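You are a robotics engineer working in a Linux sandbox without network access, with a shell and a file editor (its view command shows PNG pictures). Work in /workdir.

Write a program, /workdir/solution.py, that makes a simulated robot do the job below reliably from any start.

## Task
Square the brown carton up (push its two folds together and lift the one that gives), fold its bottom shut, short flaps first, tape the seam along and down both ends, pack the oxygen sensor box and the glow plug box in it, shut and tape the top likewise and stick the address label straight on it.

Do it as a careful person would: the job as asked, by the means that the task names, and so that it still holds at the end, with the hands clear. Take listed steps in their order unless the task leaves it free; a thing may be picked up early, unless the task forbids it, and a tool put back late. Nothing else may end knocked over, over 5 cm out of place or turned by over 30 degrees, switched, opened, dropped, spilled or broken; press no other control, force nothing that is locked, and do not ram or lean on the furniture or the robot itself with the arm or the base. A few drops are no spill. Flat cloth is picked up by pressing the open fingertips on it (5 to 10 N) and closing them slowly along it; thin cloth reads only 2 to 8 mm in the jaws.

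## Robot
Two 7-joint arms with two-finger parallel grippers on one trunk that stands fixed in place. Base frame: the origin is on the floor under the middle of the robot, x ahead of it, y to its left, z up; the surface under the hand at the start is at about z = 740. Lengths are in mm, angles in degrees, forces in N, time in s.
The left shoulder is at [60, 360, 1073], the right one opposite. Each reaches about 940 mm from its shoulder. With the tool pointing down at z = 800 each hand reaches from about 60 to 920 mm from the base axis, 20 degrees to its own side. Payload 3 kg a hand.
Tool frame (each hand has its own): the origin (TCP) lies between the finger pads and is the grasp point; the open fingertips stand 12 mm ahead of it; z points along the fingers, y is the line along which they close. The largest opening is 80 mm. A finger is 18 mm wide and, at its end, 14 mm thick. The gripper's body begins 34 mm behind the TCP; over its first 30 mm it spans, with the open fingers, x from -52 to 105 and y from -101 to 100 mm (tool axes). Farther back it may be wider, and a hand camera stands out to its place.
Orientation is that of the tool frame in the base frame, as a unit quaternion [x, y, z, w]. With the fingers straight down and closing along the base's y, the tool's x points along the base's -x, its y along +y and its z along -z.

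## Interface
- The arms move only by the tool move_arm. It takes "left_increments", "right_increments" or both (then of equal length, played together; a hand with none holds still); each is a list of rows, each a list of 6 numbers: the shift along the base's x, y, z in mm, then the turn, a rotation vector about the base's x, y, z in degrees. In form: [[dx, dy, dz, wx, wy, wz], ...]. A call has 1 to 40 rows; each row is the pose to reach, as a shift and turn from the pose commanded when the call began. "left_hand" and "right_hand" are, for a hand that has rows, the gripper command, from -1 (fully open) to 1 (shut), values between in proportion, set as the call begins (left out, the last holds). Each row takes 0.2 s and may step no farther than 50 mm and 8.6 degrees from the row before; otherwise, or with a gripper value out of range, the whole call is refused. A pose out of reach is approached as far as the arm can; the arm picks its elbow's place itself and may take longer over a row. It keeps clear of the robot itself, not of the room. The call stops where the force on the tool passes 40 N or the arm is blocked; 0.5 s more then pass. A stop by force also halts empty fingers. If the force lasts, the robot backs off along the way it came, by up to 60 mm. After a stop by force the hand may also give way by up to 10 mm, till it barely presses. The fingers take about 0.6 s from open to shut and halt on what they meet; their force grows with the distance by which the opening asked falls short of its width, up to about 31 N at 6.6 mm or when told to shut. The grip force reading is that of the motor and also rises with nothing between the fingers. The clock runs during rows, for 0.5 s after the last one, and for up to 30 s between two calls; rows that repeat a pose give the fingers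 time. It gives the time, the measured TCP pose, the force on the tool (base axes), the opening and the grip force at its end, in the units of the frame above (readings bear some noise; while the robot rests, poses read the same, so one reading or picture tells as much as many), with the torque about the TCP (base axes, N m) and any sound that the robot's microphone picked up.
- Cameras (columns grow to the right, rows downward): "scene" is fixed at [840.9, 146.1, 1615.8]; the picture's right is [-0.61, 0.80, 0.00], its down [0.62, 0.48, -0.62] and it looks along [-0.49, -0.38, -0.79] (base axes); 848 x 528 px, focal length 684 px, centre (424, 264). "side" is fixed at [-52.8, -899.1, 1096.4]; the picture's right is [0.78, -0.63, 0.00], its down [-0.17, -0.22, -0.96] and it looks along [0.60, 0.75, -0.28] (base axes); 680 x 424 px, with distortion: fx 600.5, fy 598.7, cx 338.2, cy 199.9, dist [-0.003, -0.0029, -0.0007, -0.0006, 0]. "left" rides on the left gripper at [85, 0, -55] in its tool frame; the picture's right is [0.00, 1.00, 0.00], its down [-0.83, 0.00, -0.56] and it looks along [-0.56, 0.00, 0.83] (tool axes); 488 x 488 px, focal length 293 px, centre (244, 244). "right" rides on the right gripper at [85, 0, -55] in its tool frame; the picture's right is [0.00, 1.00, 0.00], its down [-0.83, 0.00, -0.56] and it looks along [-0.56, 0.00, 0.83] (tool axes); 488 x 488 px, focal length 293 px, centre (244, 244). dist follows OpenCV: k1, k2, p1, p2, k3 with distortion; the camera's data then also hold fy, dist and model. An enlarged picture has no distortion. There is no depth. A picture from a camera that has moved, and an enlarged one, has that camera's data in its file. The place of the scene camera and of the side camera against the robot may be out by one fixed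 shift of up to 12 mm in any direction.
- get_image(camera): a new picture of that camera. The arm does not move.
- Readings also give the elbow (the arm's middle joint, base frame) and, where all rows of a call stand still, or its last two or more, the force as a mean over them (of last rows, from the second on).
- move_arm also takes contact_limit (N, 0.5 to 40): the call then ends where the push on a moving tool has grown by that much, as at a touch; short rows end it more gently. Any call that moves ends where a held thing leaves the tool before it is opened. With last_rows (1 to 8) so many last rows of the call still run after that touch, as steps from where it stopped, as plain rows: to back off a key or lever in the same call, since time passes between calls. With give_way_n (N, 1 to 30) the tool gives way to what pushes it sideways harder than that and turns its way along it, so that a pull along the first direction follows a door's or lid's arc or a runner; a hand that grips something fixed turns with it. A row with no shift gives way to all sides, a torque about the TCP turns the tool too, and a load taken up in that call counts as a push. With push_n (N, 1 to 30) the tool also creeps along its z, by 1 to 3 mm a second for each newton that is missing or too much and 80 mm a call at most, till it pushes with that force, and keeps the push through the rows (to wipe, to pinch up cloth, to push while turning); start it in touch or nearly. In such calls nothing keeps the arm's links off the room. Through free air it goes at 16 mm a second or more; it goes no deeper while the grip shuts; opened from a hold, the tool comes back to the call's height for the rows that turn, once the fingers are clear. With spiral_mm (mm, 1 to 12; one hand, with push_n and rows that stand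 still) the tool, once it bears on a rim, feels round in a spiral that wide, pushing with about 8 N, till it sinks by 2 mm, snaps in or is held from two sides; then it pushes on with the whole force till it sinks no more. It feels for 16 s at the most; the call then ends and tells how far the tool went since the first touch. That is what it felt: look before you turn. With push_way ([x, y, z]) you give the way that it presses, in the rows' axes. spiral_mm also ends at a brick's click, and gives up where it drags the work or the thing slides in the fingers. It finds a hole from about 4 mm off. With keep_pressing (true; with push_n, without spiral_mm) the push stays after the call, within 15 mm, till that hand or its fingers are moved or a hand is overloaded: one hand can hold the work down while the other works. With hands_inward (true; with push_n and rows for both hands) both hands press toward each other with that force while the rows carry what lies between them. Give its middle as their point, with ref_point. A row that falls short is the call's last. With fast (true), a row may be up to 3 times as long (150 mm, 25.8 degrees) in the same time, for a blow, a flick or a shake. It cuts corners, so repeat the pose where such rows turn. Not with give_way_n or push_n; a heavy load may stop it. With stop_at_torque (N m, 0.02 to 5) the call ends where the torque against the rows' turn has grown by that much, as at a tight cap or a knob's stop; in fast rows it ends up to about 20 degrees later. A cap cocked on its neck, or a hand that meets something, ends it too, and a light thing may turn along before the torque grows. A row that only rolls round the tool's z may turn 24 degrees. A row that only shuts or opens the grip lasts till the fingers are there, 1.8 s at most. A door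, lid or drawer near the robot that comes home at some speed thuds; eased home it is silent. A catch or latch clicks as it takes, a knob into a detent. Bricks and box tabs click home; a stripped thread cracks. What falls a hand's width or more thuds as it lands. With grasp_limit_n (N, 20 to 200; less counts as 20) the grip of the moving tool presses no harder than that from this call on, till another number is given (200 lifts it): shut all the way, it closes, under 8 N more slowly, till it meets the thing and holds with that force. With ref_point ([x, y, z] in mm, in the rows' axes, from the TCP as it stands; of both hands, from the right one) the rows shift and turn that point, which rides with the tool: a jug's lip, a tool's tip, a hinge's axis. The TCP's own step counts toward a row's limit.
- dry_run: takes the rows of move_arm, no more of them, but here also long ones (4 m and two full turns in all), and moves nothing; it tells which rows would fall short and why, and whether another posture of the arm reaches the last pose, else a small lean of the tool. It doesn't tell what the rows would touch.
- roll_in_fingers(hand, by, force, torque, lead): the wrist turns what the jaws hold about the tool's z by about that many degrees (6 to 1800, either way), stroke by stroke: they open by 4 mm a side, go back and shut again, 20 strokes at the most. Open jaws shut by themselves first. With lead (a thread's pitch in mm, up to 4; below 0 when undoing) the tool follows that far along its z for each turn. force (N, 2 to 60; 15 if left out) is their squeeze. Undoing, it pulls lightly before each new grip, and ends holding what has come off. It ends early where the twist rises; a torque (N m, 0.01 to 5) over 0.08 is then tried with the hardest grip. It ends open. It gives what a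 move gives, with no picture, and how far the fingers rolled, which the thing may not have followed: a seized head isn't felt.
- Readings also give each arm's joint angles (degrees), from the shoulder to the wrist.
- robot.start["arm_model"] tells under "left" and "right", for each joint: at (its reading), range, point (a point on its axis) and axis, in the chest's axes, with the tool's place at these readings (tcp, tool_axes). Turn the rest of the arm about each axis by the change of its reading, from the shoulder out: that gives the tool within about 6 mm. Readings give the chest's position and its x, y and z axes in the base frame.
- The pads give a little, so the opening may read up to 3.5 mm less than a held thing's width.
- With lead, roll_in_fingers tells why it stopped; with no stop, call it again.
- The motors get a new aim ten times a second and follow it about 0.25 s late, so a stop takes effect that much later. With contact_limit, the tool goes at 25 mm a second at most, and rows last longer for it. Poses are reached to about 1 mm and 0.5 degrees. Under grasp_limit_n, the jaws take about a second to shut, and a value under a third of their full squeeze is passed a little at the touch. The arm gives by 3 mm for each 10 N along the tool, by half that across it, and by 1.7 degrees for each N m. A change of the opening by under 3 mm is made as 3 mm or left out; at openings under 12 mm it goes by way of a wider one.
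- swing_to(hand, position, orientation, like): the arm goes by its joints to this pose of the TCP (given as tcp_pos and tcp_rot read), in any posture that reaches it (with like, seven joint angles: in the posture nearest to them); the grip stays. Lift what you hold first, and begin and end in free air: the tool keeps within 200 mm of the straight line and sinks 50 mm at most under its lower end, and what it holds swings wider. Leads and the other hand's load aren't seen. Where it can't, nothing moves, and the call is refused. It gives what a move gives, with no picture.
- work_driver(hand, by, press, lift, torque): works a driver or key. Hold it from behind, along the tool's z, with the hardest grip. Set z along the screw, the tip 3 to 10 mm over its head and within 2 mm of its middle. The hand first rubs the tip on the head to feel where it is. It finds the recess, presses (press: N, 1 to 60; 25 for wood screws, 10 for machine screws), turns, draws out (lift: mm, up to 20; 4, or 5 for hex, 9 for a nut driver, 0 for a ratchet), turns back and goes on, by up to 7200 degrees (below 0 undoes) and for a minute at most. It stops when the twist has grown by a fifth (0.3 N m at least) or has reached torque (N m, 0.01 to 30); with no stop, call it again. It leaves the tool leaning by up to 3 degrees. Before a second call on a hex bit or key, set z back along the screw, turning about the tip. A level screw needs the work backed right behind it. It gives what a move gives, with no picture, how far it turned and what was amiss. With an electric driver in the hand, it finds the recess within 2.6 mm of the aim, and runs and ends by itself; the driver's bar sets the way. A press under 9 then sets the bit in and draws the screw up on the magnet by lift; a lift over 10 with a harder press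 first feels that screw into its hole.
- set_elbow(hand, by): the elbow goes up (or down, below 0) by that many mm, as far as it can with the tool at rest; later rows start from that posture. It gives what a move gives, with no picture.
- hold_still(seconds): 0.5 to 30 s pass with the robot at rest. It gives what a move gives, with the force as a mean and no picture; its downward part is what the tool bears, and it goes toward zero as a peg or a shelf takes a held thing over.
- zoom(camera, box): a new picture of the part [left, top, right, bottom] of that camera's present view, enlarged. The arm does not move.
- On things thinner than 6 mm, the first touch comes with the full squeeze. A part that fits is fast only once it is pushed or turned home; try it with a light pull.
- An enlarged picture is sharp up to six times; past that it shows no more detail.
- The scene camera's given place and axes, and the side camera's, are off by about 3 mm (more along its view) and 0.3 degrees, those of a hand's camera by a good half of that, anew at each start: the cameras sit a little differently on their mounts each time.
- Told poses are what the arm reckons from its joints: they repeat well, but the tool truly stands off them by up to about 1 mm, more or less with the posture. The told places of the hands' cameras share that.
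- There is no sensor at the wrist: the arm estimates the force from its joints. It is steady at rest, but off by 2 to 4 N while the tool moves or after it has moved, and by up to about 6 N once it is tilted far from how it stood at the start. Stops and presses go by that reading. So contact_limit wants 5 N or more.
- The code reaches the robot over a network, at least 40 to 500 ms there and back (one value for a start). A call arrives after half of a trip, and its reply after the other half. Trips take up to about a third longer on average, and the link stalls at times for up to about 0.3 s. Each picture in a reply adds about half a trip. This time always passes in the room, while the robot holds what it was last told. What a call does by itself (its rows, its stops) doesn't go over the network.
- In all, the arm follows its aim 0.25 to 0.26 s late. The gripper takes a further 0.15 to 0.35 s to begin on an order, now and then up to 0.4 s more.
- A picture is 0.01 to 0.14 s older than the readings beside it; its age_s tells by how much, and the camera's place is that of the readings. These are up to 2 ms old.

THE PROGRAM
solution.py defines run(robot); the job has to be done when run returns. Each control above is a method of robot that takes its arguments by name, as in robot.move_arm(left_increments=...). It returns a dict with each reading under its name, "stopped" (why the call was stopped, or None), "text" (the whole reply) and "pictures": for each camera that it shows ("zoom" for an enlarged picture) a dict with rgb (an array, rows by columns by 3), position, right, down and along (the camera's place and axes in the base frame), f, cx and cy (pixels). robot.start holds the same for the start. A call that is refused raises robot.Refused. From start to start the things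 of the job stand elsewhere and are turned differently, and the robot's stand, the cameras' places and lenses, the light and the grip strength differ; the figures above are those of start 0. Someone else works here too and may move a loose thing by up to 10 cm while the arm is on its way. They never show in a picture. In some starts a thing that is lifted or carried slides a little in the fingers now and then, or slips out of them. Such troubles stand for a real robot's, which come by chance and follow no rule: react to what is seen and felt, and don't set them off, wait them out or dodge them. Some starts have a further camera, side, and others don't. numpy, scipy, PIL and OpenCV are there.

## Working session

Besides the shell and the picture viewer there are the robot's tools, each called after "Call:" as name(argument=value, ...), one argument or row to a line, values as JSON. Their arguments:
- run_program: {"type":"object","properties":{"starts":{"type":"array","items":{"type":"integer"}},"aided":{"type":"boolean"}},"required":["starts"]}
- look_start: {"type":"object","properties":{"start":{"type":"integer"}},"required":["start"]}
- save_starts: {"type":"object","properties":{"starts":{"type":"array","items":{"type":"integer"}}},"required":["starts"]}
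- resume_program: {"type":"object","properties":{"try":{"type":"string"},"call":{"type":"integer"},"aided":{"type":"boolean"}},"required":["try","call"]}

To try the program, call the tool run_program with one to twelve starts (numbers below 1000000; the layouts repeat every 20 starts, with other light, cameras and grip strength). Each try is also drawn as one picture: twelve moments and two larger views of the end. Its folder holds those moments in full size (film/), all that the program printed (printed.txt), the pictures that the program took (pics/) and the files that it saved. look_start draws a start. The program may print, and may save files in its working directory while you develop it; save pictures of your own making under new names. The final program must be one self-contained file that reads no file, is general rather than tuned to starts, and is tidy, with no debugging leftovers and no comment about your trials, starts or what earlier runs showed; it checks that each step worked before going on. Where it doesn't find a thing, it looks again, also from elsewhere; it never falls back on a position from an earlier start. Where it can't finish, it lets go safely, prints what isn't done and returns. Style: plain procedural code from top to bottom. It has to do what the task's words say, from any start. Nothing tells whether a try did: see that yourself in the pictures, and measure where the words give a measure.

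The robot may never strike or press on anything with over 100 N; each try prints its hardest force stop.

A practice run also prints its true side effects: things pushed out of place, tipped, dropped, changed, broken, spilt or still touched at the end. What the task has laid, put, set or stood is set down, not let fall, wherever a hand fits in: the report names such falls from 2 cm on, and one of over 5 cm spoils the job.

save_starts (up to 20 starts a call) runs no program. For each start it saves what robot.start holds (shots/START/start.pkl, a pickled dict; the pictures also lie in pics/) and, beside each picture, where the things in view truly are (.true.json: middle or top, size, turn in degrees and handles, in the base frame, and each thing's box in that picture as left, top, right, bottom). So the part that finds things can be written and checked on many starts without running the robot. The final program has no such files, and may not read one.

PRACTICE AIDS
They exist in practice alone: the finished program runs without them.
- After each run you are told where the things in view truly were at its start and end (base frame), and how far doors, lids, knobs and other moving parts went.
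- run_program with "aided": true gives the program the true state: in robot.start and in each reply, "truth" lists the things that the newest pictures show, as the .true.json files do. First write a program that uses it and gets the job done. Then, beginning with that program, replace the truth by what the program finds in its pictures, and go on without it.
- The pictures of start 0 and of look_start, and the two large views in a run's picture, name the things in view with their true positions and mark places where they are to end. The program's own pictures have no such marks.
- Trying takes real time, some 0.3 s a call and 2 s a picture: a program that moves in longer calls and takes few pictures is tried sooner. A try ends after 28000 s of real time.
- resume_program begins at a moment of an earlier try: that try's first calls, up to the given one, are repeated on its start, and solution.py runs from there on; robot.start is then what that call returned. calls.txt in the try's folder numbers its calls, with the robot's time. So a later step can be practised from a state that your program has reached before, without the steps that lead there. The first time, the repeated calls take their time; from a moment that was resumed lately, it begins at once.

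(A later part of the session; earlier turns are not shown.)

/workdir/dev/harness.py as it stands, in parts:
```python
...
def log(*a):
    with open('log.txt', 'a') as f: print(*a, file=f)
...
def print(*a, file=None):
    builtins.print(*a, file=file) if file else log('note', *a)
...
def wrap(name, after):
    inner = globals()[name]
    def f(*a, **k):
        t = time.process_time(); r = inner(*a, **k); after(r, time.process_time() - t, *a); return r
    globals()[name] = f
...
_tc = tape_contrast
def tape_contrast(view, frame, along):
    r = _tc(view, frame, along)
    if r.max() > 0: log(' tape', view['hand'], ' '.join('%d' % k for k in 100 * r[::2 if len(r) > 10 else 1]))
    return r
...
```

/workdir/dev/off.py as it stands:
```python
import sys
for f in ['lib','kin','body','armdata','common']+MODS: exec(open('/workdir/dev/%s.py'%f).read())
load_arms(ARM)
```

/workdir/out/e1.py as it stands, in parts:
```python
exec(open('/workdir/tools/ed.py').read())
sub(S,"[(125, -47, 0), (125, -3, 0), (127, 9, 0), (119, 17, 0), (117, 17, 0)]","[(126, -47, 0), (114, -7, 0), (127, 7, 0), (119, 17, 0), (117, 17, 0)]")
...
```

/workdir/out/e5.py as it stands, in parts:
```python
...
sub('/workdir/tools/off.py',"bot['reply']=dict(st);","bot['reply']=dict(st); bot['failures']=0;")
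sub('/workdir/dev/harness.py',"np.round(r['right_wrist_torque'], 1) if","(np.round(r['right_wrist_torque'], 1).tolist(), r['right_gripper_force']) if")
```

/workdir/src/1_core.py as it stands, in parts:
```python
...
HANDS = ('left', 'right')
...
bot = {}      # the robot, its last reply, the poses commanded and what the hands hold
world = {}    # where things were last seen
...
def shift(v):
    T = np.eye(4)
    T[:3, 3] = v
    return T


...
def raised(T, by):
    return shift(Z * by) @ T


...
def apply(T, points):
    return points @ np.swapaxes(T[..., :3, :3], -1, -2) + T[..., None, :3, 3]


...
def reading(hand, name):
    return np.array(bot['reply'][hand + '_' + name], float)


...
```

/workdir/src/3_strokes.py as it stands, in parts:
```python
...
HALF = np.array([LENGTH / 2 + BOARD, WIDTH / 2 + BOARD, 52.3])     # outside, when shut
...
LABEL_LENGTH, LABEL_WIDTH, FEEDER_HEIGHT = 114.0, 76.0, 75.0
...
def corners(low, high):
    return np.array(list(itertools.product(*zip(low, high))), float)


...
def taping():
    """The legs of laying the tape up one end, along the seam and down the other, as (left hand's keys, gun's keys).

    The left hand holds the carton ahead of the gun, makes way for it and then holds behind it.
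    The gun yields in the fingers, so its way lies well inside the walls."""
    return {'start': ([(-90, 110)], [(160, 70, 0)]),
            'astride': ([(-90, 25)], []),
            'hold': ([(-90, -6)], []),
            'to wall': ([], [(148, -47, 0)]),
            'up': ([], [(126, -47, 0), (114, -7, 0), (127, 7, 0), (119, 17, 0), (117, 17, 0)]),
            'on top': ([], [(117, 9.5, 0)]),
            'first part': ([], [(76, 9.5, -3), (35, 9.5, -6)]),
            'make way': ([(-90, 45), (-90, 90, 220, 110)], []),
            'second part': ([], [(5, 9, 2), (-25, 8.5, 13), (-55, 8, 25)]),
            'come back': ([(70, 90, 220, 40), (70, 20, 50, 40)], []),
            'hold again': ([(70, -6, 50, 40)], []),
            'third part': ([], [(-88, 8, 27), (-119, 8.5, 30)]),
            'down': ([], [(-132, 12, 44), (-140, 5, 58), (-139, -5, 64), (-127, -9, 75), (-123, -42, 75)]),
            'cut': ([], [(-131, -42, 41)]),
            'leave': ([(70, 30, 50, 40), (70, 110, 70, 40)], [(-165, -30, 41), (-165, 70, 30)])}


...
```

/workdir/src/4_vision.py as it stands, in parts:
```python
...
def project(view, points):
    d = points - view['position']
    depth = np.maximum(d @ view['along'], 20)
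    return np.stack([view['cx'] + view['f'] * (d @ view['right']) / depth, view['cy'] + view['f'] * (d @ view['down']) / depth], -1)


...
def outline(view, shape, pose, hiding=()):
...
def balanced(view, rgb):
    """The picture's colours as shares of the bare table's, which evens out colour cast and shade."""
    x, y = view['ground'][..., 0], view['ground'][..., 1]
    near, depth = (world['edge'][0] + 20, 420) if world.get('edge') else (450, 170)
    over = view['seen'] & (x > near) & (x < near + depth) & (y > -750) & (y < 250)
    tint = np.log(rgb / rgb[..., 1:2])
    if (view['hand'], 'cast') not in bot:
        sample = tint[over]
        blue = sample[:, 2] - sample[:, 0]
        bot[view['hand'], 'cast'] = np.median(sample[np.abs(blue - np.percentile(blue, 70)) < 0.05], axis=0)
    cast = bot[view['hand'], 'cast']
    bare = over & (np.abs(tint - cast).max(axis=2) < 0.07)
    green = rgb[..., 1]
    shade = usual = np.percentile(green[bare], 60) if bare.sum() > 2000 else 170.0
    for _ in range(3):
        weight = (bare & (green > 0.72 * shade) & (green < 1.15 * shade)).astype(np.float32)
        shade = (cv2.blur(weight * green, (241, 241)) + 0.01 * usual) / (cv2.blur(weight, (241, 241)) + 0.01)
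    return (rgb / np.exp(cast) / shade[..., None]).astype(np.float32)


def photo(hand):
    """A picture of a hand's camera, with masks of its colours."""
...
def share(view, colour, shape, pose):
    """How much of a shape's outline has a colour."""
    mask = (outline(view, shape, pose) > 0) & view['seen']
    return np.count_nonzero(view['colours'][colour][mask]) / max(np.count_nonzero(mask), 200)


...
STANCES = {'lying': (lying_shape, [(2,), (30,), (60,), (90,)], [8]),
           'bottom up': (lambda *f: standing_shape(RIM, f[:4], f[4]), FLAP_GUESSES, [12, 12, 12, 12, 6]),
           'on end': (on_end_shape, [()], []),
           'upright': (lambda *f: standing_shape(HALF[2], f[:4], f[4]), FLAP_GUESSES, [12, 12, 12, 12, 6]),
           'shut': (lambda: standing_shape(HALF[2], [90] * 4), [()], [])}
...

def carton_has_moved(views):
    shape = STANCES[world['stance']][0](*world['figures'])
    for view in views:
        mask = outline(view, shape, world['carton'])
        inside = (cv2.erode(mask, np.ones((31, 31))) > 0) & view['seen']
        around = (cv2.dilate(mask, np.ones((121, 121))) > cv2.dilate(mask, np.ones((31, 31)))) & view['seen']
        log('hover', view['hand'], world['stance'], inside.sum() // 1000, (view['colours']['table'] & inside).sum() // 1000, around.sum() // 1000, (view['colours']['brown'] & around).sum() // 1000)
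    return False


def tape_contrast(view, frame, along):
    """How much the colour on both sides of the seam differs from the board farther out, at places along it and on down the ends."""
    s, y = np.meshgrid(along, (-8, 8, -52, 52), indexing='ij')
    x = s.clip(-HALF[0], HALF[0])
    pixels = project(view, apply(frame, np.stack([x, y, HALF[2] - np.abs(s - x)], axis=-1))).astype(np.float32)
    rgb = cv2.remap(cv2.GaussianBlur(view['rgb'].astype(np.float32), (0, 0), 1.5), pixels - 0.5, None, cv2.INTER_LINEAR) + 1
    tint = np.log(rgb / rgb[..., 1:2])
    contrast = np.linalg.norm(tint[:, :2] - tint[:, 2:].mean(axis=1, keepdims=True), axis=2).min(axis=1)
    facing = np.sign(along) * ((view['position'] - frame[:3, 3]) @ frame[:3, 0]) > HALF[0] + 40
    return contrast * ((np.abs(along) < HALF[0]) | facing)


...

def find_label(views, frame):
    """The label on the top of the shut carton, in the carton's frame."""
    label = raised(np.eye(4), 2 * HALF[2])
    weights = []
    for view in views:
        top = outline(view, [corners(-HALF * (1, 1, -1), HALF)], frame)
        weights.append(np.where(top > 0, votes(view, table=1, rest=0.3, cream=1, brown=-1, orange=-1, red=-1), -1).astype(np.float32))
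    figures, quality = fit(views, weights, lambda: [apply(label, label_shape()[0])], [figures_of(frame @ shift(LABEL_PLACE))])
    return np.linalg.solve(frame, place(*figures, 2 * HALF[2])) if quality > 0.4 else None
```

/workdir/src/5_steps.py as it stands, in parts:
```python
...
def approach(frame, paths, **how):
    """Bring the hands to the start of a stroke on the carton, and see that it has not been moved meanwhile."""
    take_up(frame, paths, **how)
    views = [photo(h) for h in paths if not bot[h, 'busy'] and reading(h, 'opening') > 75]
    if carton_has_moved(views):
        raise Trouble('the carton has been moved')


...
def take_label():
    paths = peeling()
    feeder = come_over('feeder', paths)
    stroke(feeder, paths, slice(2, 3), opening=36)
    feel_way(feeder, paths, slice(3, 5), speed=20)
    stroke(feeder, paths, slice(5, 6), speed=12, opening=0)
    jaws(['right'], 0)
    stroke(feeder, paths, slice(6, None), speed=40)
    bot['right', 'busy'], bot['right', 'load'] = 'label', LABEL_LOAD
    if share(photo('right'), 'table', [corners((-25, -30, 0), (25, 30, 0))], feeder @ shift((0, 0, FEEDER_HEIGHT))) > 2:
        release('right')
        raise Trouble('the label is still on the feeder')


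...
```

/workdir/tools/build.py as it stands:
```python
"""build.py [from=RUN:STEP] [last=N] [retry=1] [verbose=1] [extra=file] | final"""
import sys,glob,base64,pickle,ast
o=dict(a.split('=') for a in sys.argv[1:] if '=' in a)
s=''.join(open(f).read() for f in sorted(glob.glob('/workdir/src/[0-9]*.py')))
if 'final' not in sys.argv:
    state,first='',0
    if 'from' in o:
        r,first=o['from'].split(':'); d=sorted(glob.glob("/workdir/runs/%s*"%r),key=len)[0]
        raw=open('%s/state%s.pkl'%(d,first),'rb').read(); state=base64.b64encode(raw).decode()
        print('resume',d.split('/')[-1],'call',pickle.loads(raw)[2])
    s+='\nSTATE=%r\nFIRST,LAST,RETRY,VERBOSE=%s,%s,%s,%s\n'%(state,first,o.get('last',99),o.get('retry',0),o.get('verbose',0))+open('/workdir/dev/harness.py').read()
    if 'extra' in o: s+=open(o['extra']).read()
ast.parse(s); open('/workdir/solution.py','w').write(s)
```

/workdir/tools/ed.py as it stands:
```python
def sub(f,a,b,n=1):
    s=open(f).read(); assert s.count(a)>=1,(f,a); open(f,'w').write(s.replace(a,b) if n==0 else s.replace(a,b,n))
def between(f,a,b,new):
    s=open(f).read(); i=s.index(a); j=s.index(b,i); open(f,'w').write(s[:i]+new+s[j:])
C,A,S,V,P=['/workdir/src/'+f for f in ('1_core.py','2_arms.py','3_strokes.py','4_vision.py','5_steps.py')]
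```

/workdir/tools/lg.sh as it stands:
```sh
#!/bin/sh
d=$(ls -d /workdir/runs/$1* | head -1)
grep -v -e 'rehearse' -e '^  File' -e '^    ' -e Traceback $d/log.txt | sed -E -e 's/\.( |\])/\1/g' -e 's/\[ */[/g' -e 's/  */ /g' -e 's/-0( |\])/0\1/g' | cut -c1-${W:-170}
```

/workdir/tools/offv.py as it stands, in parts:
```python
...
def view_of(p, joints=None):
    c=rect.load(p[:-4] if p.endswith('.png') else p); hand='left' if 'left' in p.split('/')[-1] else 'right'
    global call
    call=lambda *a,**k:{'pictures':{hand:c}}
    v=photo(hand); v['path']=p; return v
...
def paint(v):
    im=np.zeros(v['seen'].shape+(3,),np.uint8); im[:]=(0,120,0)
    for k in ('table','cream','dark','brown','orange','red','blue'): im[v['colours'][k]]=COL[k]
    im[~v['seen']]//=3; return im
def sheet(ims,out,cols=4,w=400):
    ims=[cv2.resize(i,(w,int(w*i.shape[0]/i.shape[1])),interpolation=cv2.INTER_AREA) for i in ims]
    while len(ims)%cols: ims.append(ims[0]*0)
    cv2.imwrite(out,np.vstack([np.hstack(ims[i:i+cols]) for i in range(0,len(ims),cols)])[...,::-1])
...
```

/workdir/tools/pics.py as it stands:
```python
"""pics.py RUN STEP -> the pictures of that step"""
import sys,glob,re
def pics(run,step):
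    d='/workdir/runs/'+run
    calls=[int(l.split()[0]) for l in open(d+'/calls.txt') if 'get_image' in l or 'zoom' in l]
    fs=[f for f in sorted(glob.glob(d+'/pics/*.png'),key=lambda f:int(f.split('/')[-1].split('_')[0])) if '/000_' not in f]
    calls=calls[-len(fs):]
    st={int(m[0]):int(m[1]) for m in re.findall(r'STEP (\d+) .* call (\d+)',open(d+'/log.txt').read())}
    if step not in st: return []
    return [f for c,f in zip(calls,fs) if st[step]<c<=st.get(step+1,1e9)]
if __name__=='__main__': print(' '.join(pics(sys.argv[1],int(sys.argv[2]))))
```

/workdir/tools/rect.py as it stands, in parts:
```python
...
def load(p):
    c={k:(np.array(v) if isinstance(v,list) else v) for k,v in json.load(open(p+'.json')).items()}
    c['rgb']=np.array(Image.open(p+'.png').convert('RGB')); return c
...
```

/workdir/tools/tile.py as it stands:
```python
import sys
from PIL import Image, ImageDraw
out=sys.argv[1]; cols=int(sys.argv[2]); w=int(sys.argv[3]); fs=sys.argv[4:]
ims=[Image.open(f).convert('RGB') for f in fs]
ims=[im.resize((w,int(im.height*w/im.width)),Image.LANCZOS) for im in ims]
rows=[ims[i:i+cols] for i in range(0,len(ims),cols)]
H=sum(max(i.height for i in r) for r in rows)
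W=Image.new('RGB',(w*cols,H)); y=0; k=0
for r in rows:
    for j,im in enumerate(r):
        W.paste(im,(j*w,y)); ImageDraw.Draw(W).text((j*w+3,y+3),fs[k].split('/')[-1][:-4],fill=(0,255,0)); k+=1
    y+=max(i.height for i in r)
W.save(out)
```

View /workdir/runs/103_start1/film.png

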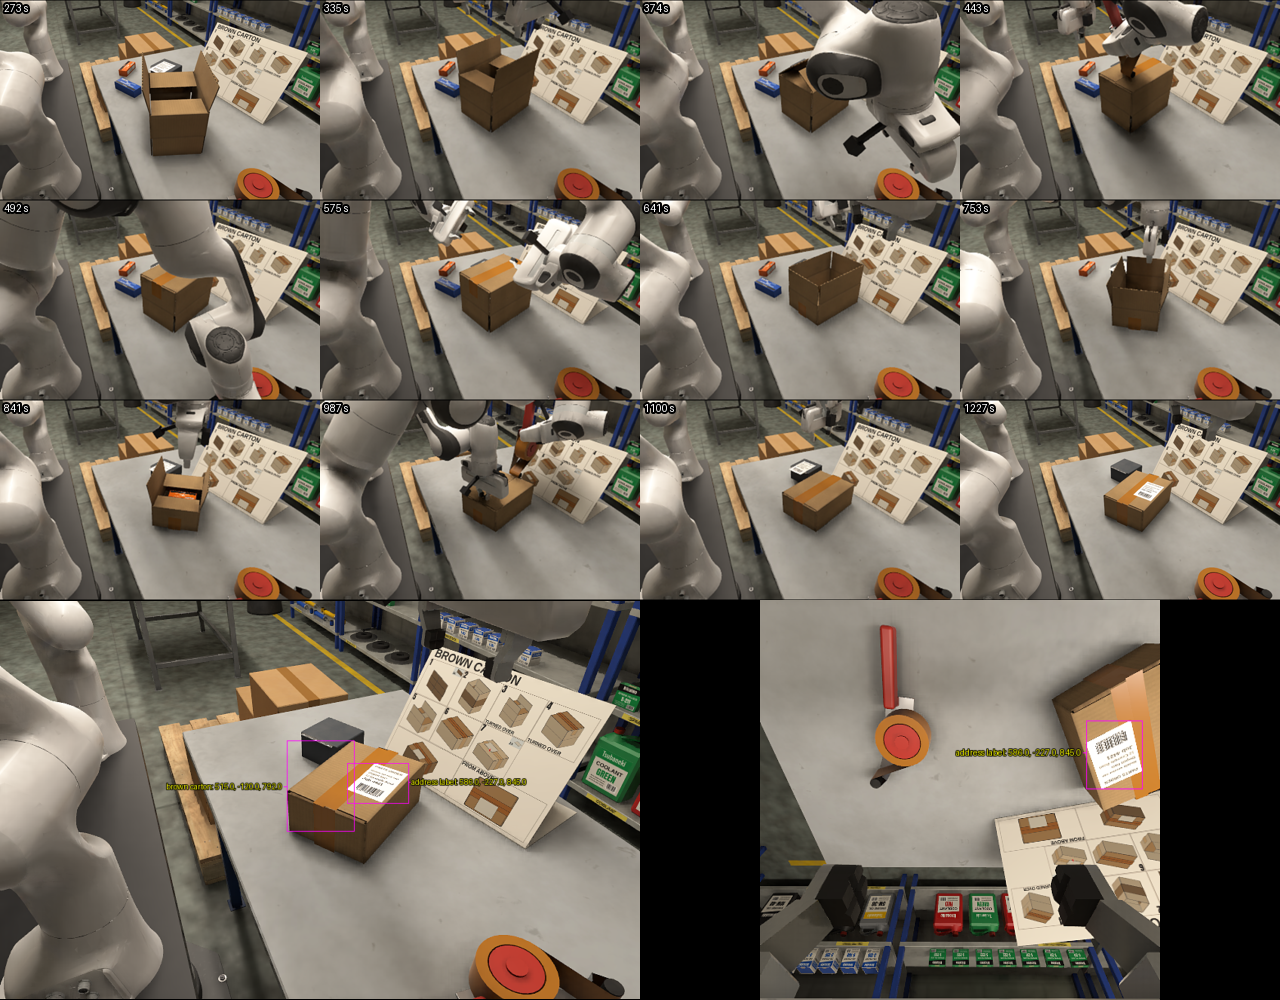

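```bash
cd /workdir && python3 - <<'EOF'
exec(open('/workdir/tools/ed.py').read())
sub(S,"(-127, -9, 75), (-123, -42, 75)]","(-127, -8, 75), (-125, -35, 75)]")
sub(S,"[(-131, -42, 41)]","[(-125, -37, 40)]")
sub(S,"[(-165, -30, 41), (-165, 70, 30)]","[(-165, -30, 40), (-165, 70, 30)]")
EOF
python3 tools/pics.py 103_start1 16; python3 tools/pics.py 103_start1 17;  W=170 tools/lg.sh 103 | sed -n '/STEP 16/,/STEP 18/p' | grep -v swing | cut -c1-120
```

```text
/workdir/runs/103_start1/pics/525_right.png /workdir/runs/103_start1/pics/527_right.png /workdir/runs/103_start1/pics/533_right.png
/workdir/runs/103_start1/pics/542_left.png
STEP 16 take the label call 462 t 1120.3
 #465 move_ L[483 514 1206] F[-2 2 2] o80 R[489 -7 995] F[1 0 0] o80.0 
 #466 move_ L[483 514 1206] F[-2 1 2] o80 R[489 -7 995] F[1 0 0] o80.0 
 #467 move_ L[483 514 1206] F[-2 1 2] o80 R[489 -7 995] F[1 0 0] o80.0 
 fit [611.4 50.6 24.6] q0.79 0.3s
 feeder [611.4 50.6 24.6] [613.0, 49.0, 777.0] -65.0
 #469 move_ L[484 514 1206] F[-2 1 1] o80 R[500 0 886] F[-1 2 0] o80.0 
 fit [611.9 50.4 24.8] q0.82 0.3s
 feeder [611.9 50.4 24.8] [613.0, 49.0, 777.0] -65.0
 #471 move_ L[484 514 1206] F[-2 0 2] o80 R[509 3 816] F[2 1 0] o35.5 
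 #472 move_ L[484 514 1206] F[-2 0 2] o80 R[543 19 827] F[0 0 -1] o35.5 
 #473 move_ L[484 514 1205] F[-2 0 2] o80 R[549 21 840] F[8 5 2] o0.6 
 #474 move_ L[484 514 1205] F[-2 0 2] o80 R[549 21 840] F[7 4 3] o0.6 
 #475 move_ L[484 514 1206] F[-1 0 0] o80 R[491 -5 996] F[0 1 -1] o0.3 
STEP 17 stick the label on call 476 t 1148.6
 #481 move_ L[608 -90 1008] F[-1 3 2] o80 R[577 -231 1053] F[-1 1 -1] o0.3 ([0.1, -0.1, -0.3], 21.2) gap28 
hover left shut 183 0 65 1
 #483 move_ L[608 -90 1007] F[-1 3 2] o20 R[577 -231 1053] F[-1 1 -1] o0.3 ([0.1, -0.1, -0.3], 21.1) gap28 
 #484 move_ L[608 -90 877] F[-1 0 3] o20 R[577 -231 958] F[0 -1 2] o0.3 ([0.4, 0.1, 0.1], 21.0) gap35 
 #485 move_ L[609 -89 857] F[-2 2 7] o20 R[577 -231 948] F[0 -1 2] o0.3 ([0.3, 0.1, 0.2], 20.7) gap31 
 #486 move_ L[609 -90 857] F[-2 1 7] o20 R[554 -246 876] F[1 0 3] o0.3 gap14 
 #487 move_ L[609 -90 857] F[-2 1 7] o20 R[554 -246 876] F[0 0 1] o24.3 gap15 
 #488 move_ L[609 -90 857] F[-2 1 8] o20 R[511 -272 870] F[1 -1 -1] o24.3 
 #489 move_ L[608 -90 1006] F[-2 1 1] o20 R[503 -278 1005] F[-1 0 -2] o24.3 
STEP 18 smooth the label call 489 t 1185.9
```

```bash
cd /workdir && python3 tools/tile.py out/t.png 4 400 runs/103_start1/pics/{525_right,527_right,533_right,542_left}.png
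```

```text
(no output)
```

View /workdir/out/t.png

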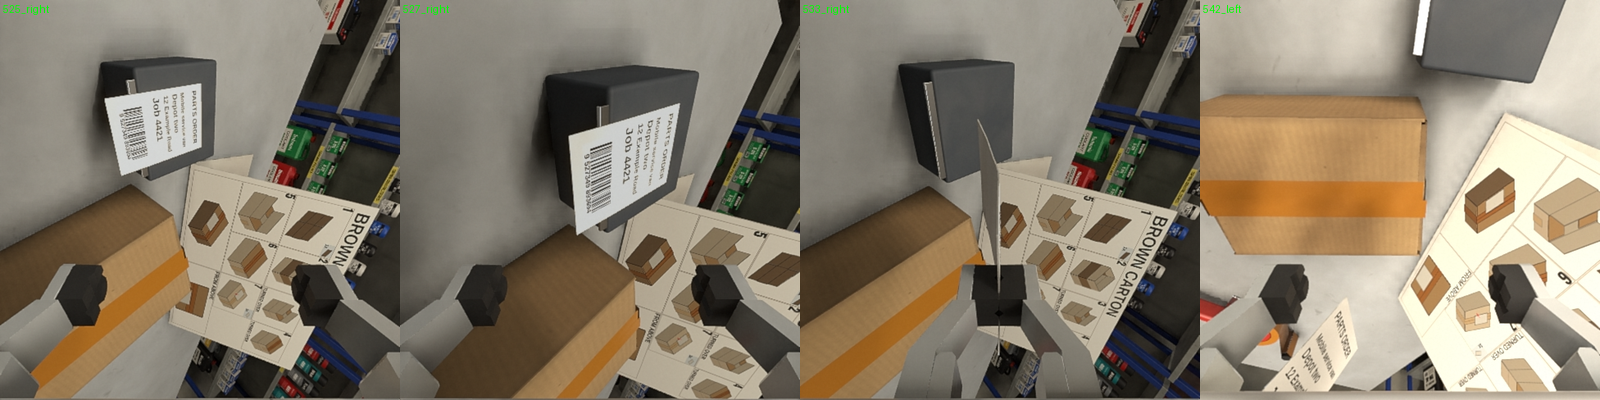

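```bash
cd /workdir && grep -l MOVED runs/*/log.txt | head; grep -h MOVED runs/097*/log.txt | head -5; python3 - <<'EOF'
exec(open('/workdir/tools/ed.py').read())
between(V,"def carton_has_moved(","def tape_contrast(",'''def carton_has_moved(view):
    """Whether bare table shows well within the outline that the carton should have."""
    mask = outline(view, STANCES[world['stance']][0](*world['figures']), world['carton'])
    inside = (cv2.erode(mask, np.ones((31, 31))) > 0) & view['seen']
    return np.count_nonzero(view['colours']['table'] & inside) > 0.05 * np.count_nonzero(inside) + 2000


''')
sub(P,"""    views = [photo(h) for h in paths if not bot[h, 'busy'] and reading(h, 'opening') > 75]
    if carton_has_moved(views):
""","""    if any(carton_has_moved(photo(h)) for h in paths if not bot[h, 'busy'] and reading(h, 'opening') > 75):
""")
sub(P,"share(photo('right'), 'table', [corners((-25, -30, 0), (25, 30, 0))], feeder @ shift((0, 0, FEEDER_HEIGHT))) > 2:","share(photo('right'), 'dark', [corners((-45, -30, 0), (25, 30, 0))], raised(feeder, FEEDER_HEIGHT)) < 0.45:")
open('/workdir/dev/harness.py','a').write('''
_chm=carton_has_moved
def carton_has_moved(view):
    mask = outline(view, STANCES[world['stance']][0](*world['figures']), world['carton'])
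    inside = (cv2.erode(mask, np.ones((31, 31))) > 0) & view['seen']
    log('hover', view['hand'], world['stance'], inside.sum() // 1000, (view['colours']['table'] & inside).sum() // 1000)
    return _chm(view)
wrap('share', lambda r, t, *a: log('share', a[1], '%.2f' % r))
''')
EOF
cat tools/offv.py | head -30
```

```text
runs/097_start9/log.txt
note MOVED #25 red tape gun [506.0, -531.0, 769.0] 11.0 -> [504.0, -536.0, 769.0] 12.0 0
exec(open('/workdir/tools/off.py').read())
sys.path.insert(0,'/workdir/tools'); import rect,json
world['packed']=[]
def view_of(p, joints=None):
    c=rect.load(p[:-4] if p.endswith('.png') else p); hand='left' if 'left' in p.split('/')[-1] else 'right'
    global call
    call=lambda *a,**k:{'pictures':{hand:c}}
    v=photo(hand); v['path']=p; return v
COL=dict(table=(128,128,128),cream=(255,240,160),brown=(150,100,30),orange=(255,140,0),red=(255,0,0),blue=(0,0,255),dark=(60,0,60),white=(255,255,255))
def paint(v):
    im=np.zeros(v['seen'].shape+(3,),np.uint8); im[:]=(0,120,0)
    for k in ('table','cream','dark','brown','orange','red','blue'): im[v['colours'][k]]=COL[k]
    im[~v['seen']]//=3; return im
def sheet(ims,out,cols=4,w=400):
    ims=[cv2.resize(i,(w,int(w*i.shape[0]/i.shape[1])),interpolation=cv2.INTER_AREA) for i in ims]
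    while len(ims)%cols: ims.append(ims[0]*0)
    cv2.imwrite(out,np.vstack([np.hstack(ims[i:i+cols]) for i in range(0,len(ims),cols)])[...,::-1])
def truth_of(n):
    t={}
    for f in glob.glob('/workdir/shots/%d/pics/*.true.json'%(n%20)):
        d=json.load(open(f)); d=d if isinstance(d,list) else d.get('things',d)
        for x in d: t[x['name']]=x
    return t
def survey_of(d,k=4):
    for h in HANDS: bot.pop((h,'cast'),None)
    world.clear(); world.update(blocks={},packed=[])
    return [f for f in sorted(glob.glob(d+'/pics/*.png')) if '/000_' not in f][:k]
SETS=sorted(glob.glob('/workdir/runs/04[78]_start*'))
```

```bash
cd /workdir && cat > out/v30.py <<'EOF'
import sys; sys.argv=['x']
exec(open('/workdir/tools/offv.py').read())
b,w,n=pickle.load(open('runs/103_start1/state17.pkl','rb')); world.update(w)
for h in HANDS: bot[h,'cast']=b[h,'cast']
for p in ('525','533'):
    v=view_of('runs/103_start1/pics/%s_right.png'%p)
    print(share(v,'dark',[corners((-45,-30,0),(25,30,0))],raised(world['feeder'],FEEDER_HEIGHT)))
EOF
python3 out/v30.py; python3 tools/build.py retry=1
```

```text
0.0
0.0
```

```bash
cd /workdir && cat >> out/v30.py <<'EOF'
    m=outline(v,[corners((-45,-30,0),(25,30,0))],raised(world['feeder'],FEEDER_HEIGHT))>0
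    print(m.sum(),(m&v['seen']).sum(),np.percentile(v['light'][m],[10,50,90]),np.percentile(v['strength'][m],[10,50,90])*100, v['colours']['dark'][m].mean(), v['position'], fig if 0 else '')
print(world['feeder'])
EOF
python3 out/v30.py
```

```text
0.0
16354 16354 [1.2 1.6 1.8] [ 4.3  9.5 10.7] 0.0 [ 419.6   54.2 1035.2] 
0.0
16433 16433 [0.9 1.  1. ] [6.2 8.  9.8] 0.0 [ 421.5   55.7 1036. ] 
[[  0.9  -0.4   0.  611.6]
 [  0.4   0.9   0.   50.5]
 [  0.    0.    1.  740. ]
 [  0.    0.    0.    1. ]]
```

```bash
cd /workdir && cat > out/v30.py <<'EOF'
import sys; sys.argv=['x']
exec(open('/workdir/tools/offv.py').read())
b,w,n=pickle.load(open('runs/103_start1/state17.pkl','rb')); world.update(w)
for h in HANDS: bot[h,'cast']=b[h,'cast']
ims=[]
for p in ('525','527','533'):
    v=view_of('runs/103_start1/pics/%s_right.png'%p); ims+=[paint(v)]
    rgb=v['rgb'].astype(float)+1; print(b['right','cast']*100, [ (np.log(rgb[r-5:r+5,c-5:c+5].mean((0,1))/rgb[r-5:r+5,c-5:c+5,1].mean())*100, rgb[r,c,1]) for r,c in ((40,100),(130,60),(130,215),(30,280))])
sheet(ims,'out/t.png',3,400)
EOF
python3 out/v30.py
```

```text
[ 3.1  0.  -8.1] [(array([ 2.6,  0. , -7.1]), np.float64(153.0)), (array([ 3. ,  0. , -7.7]), np.float64(147.0)), (array([ 0.5,  0. , -3.4]), np.float64(190.0)), (array([ 2.7,  0. , -7.2]), np.float64(165.0))]
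[ 3.1  0.  -8.1] [(array([ 3. ,  0. , -7.7]), np.float64(136.0)), (array([ 2.8,  0. , -8.2]), np.float64(122.0)), (array([ 1.3,  0. , -5.3]), np.float64(23.0)), (array([ 2.6,  0. , -7.3]), np.float64(150.0))]
[ 3.1  0.  -8.1] [(array([ 2.6,  0. , -7.1]), np.float64(137.0)), (array([ 3. ,  0. , -7.8]), np.float64(131.0)), (array([ 0.7,  0. , -3.3]), np.float64(80.0)), (array([ 2.5,  0. , -7.4]), np.float64(159.0))]
```

View /workdir/out/t.png

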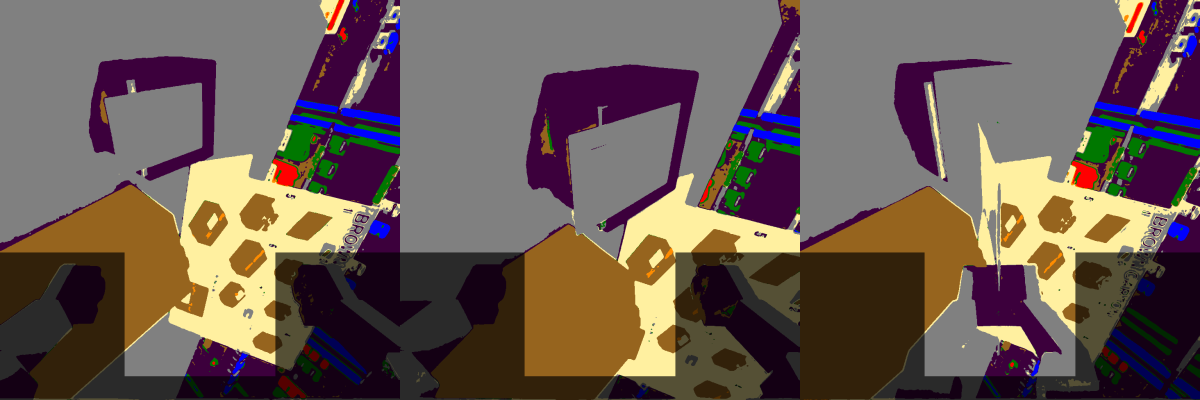

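```bash
cd /workdir && python3 - <<'EOF'
exec(open('/workdir/tools/ed.py').read())
sub(V,'''def tape_contrast(''','''def colours_at(view, frame, x, y, z):
    pixels = project(view, apply(frame, np.stack(np.broadcast_arrays(x, y, z), axis=-1))).astype(np.float32)
    return cv2.remap(cv2.GaussianBlur(view['rgb'].astype(np.float32), (0, 0), 1.5), pixels - 0.5, None, cv2.INTER_LINEAR) + 1


def tape_contrast(''')
between(V,"    pixels = project(view, apply(frame, np.stack([x, y, HALF[2]","    tint = np.log(rgb / rgb[..., 1:2])\n    contrast","    rgb = colours_at(view, frame, x, y, HALF[2] - np.abs(s - x))\n")
sub(V,'''def find_label(''','''def label_is_on(view, feeder):
    """The label is far brighter than the top of the feeder beyond it."""
    green = colours_at(view, feeder, *np.meshgrid((-30, -15, 0, 15, 45), range(-30, 31, 10)), FEEDER_HEIGHT)[..., 1]
    return np.median(green[:, :-1]) > 1.5 * np.median(green[:, -1])


def find_label(''')
sub(P,"share(photo('right'), 'dark', [corners((-45, -30, 0), (25, 30, 0))], raised(feeder, FEEDER_HEIGHT)) < 0.45:","label_is_on(photo('right'), feeder):")
EOF
cat > out/v30.py <<'EOF'
import sys; sys.argv=['x']
exec(open('/workdir/tools/offv.py').read())
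b,w,n=pickle.load(open('runs/103_start1/state17.pkl','rb')); world.update(w)
for h in HANDS: bot[h,'cast']=b[h,'cast']
for p in ('525','527','533'):
    v=view_of('runs/103_start1/pics/%s_right.png'%p); print(label_is_on(v,world['feeder']), np.median(colours_at(v, world['feeder'], *np.meshgrid((-30, -15, 0, 15, 45), range(-30, 31, 10)), FEEDER_HEIGHT)[..., 1],axis=0))
EOF
python3 out/v30.py; python3 tools/build.py retry=1
```

```text
True [197.3 197.8 211.2 214.9  81.2]
True [185.9 180.1 203.3 207.5  76.2]
False [76.6 77.4 81.1 77.9 76.8]
```

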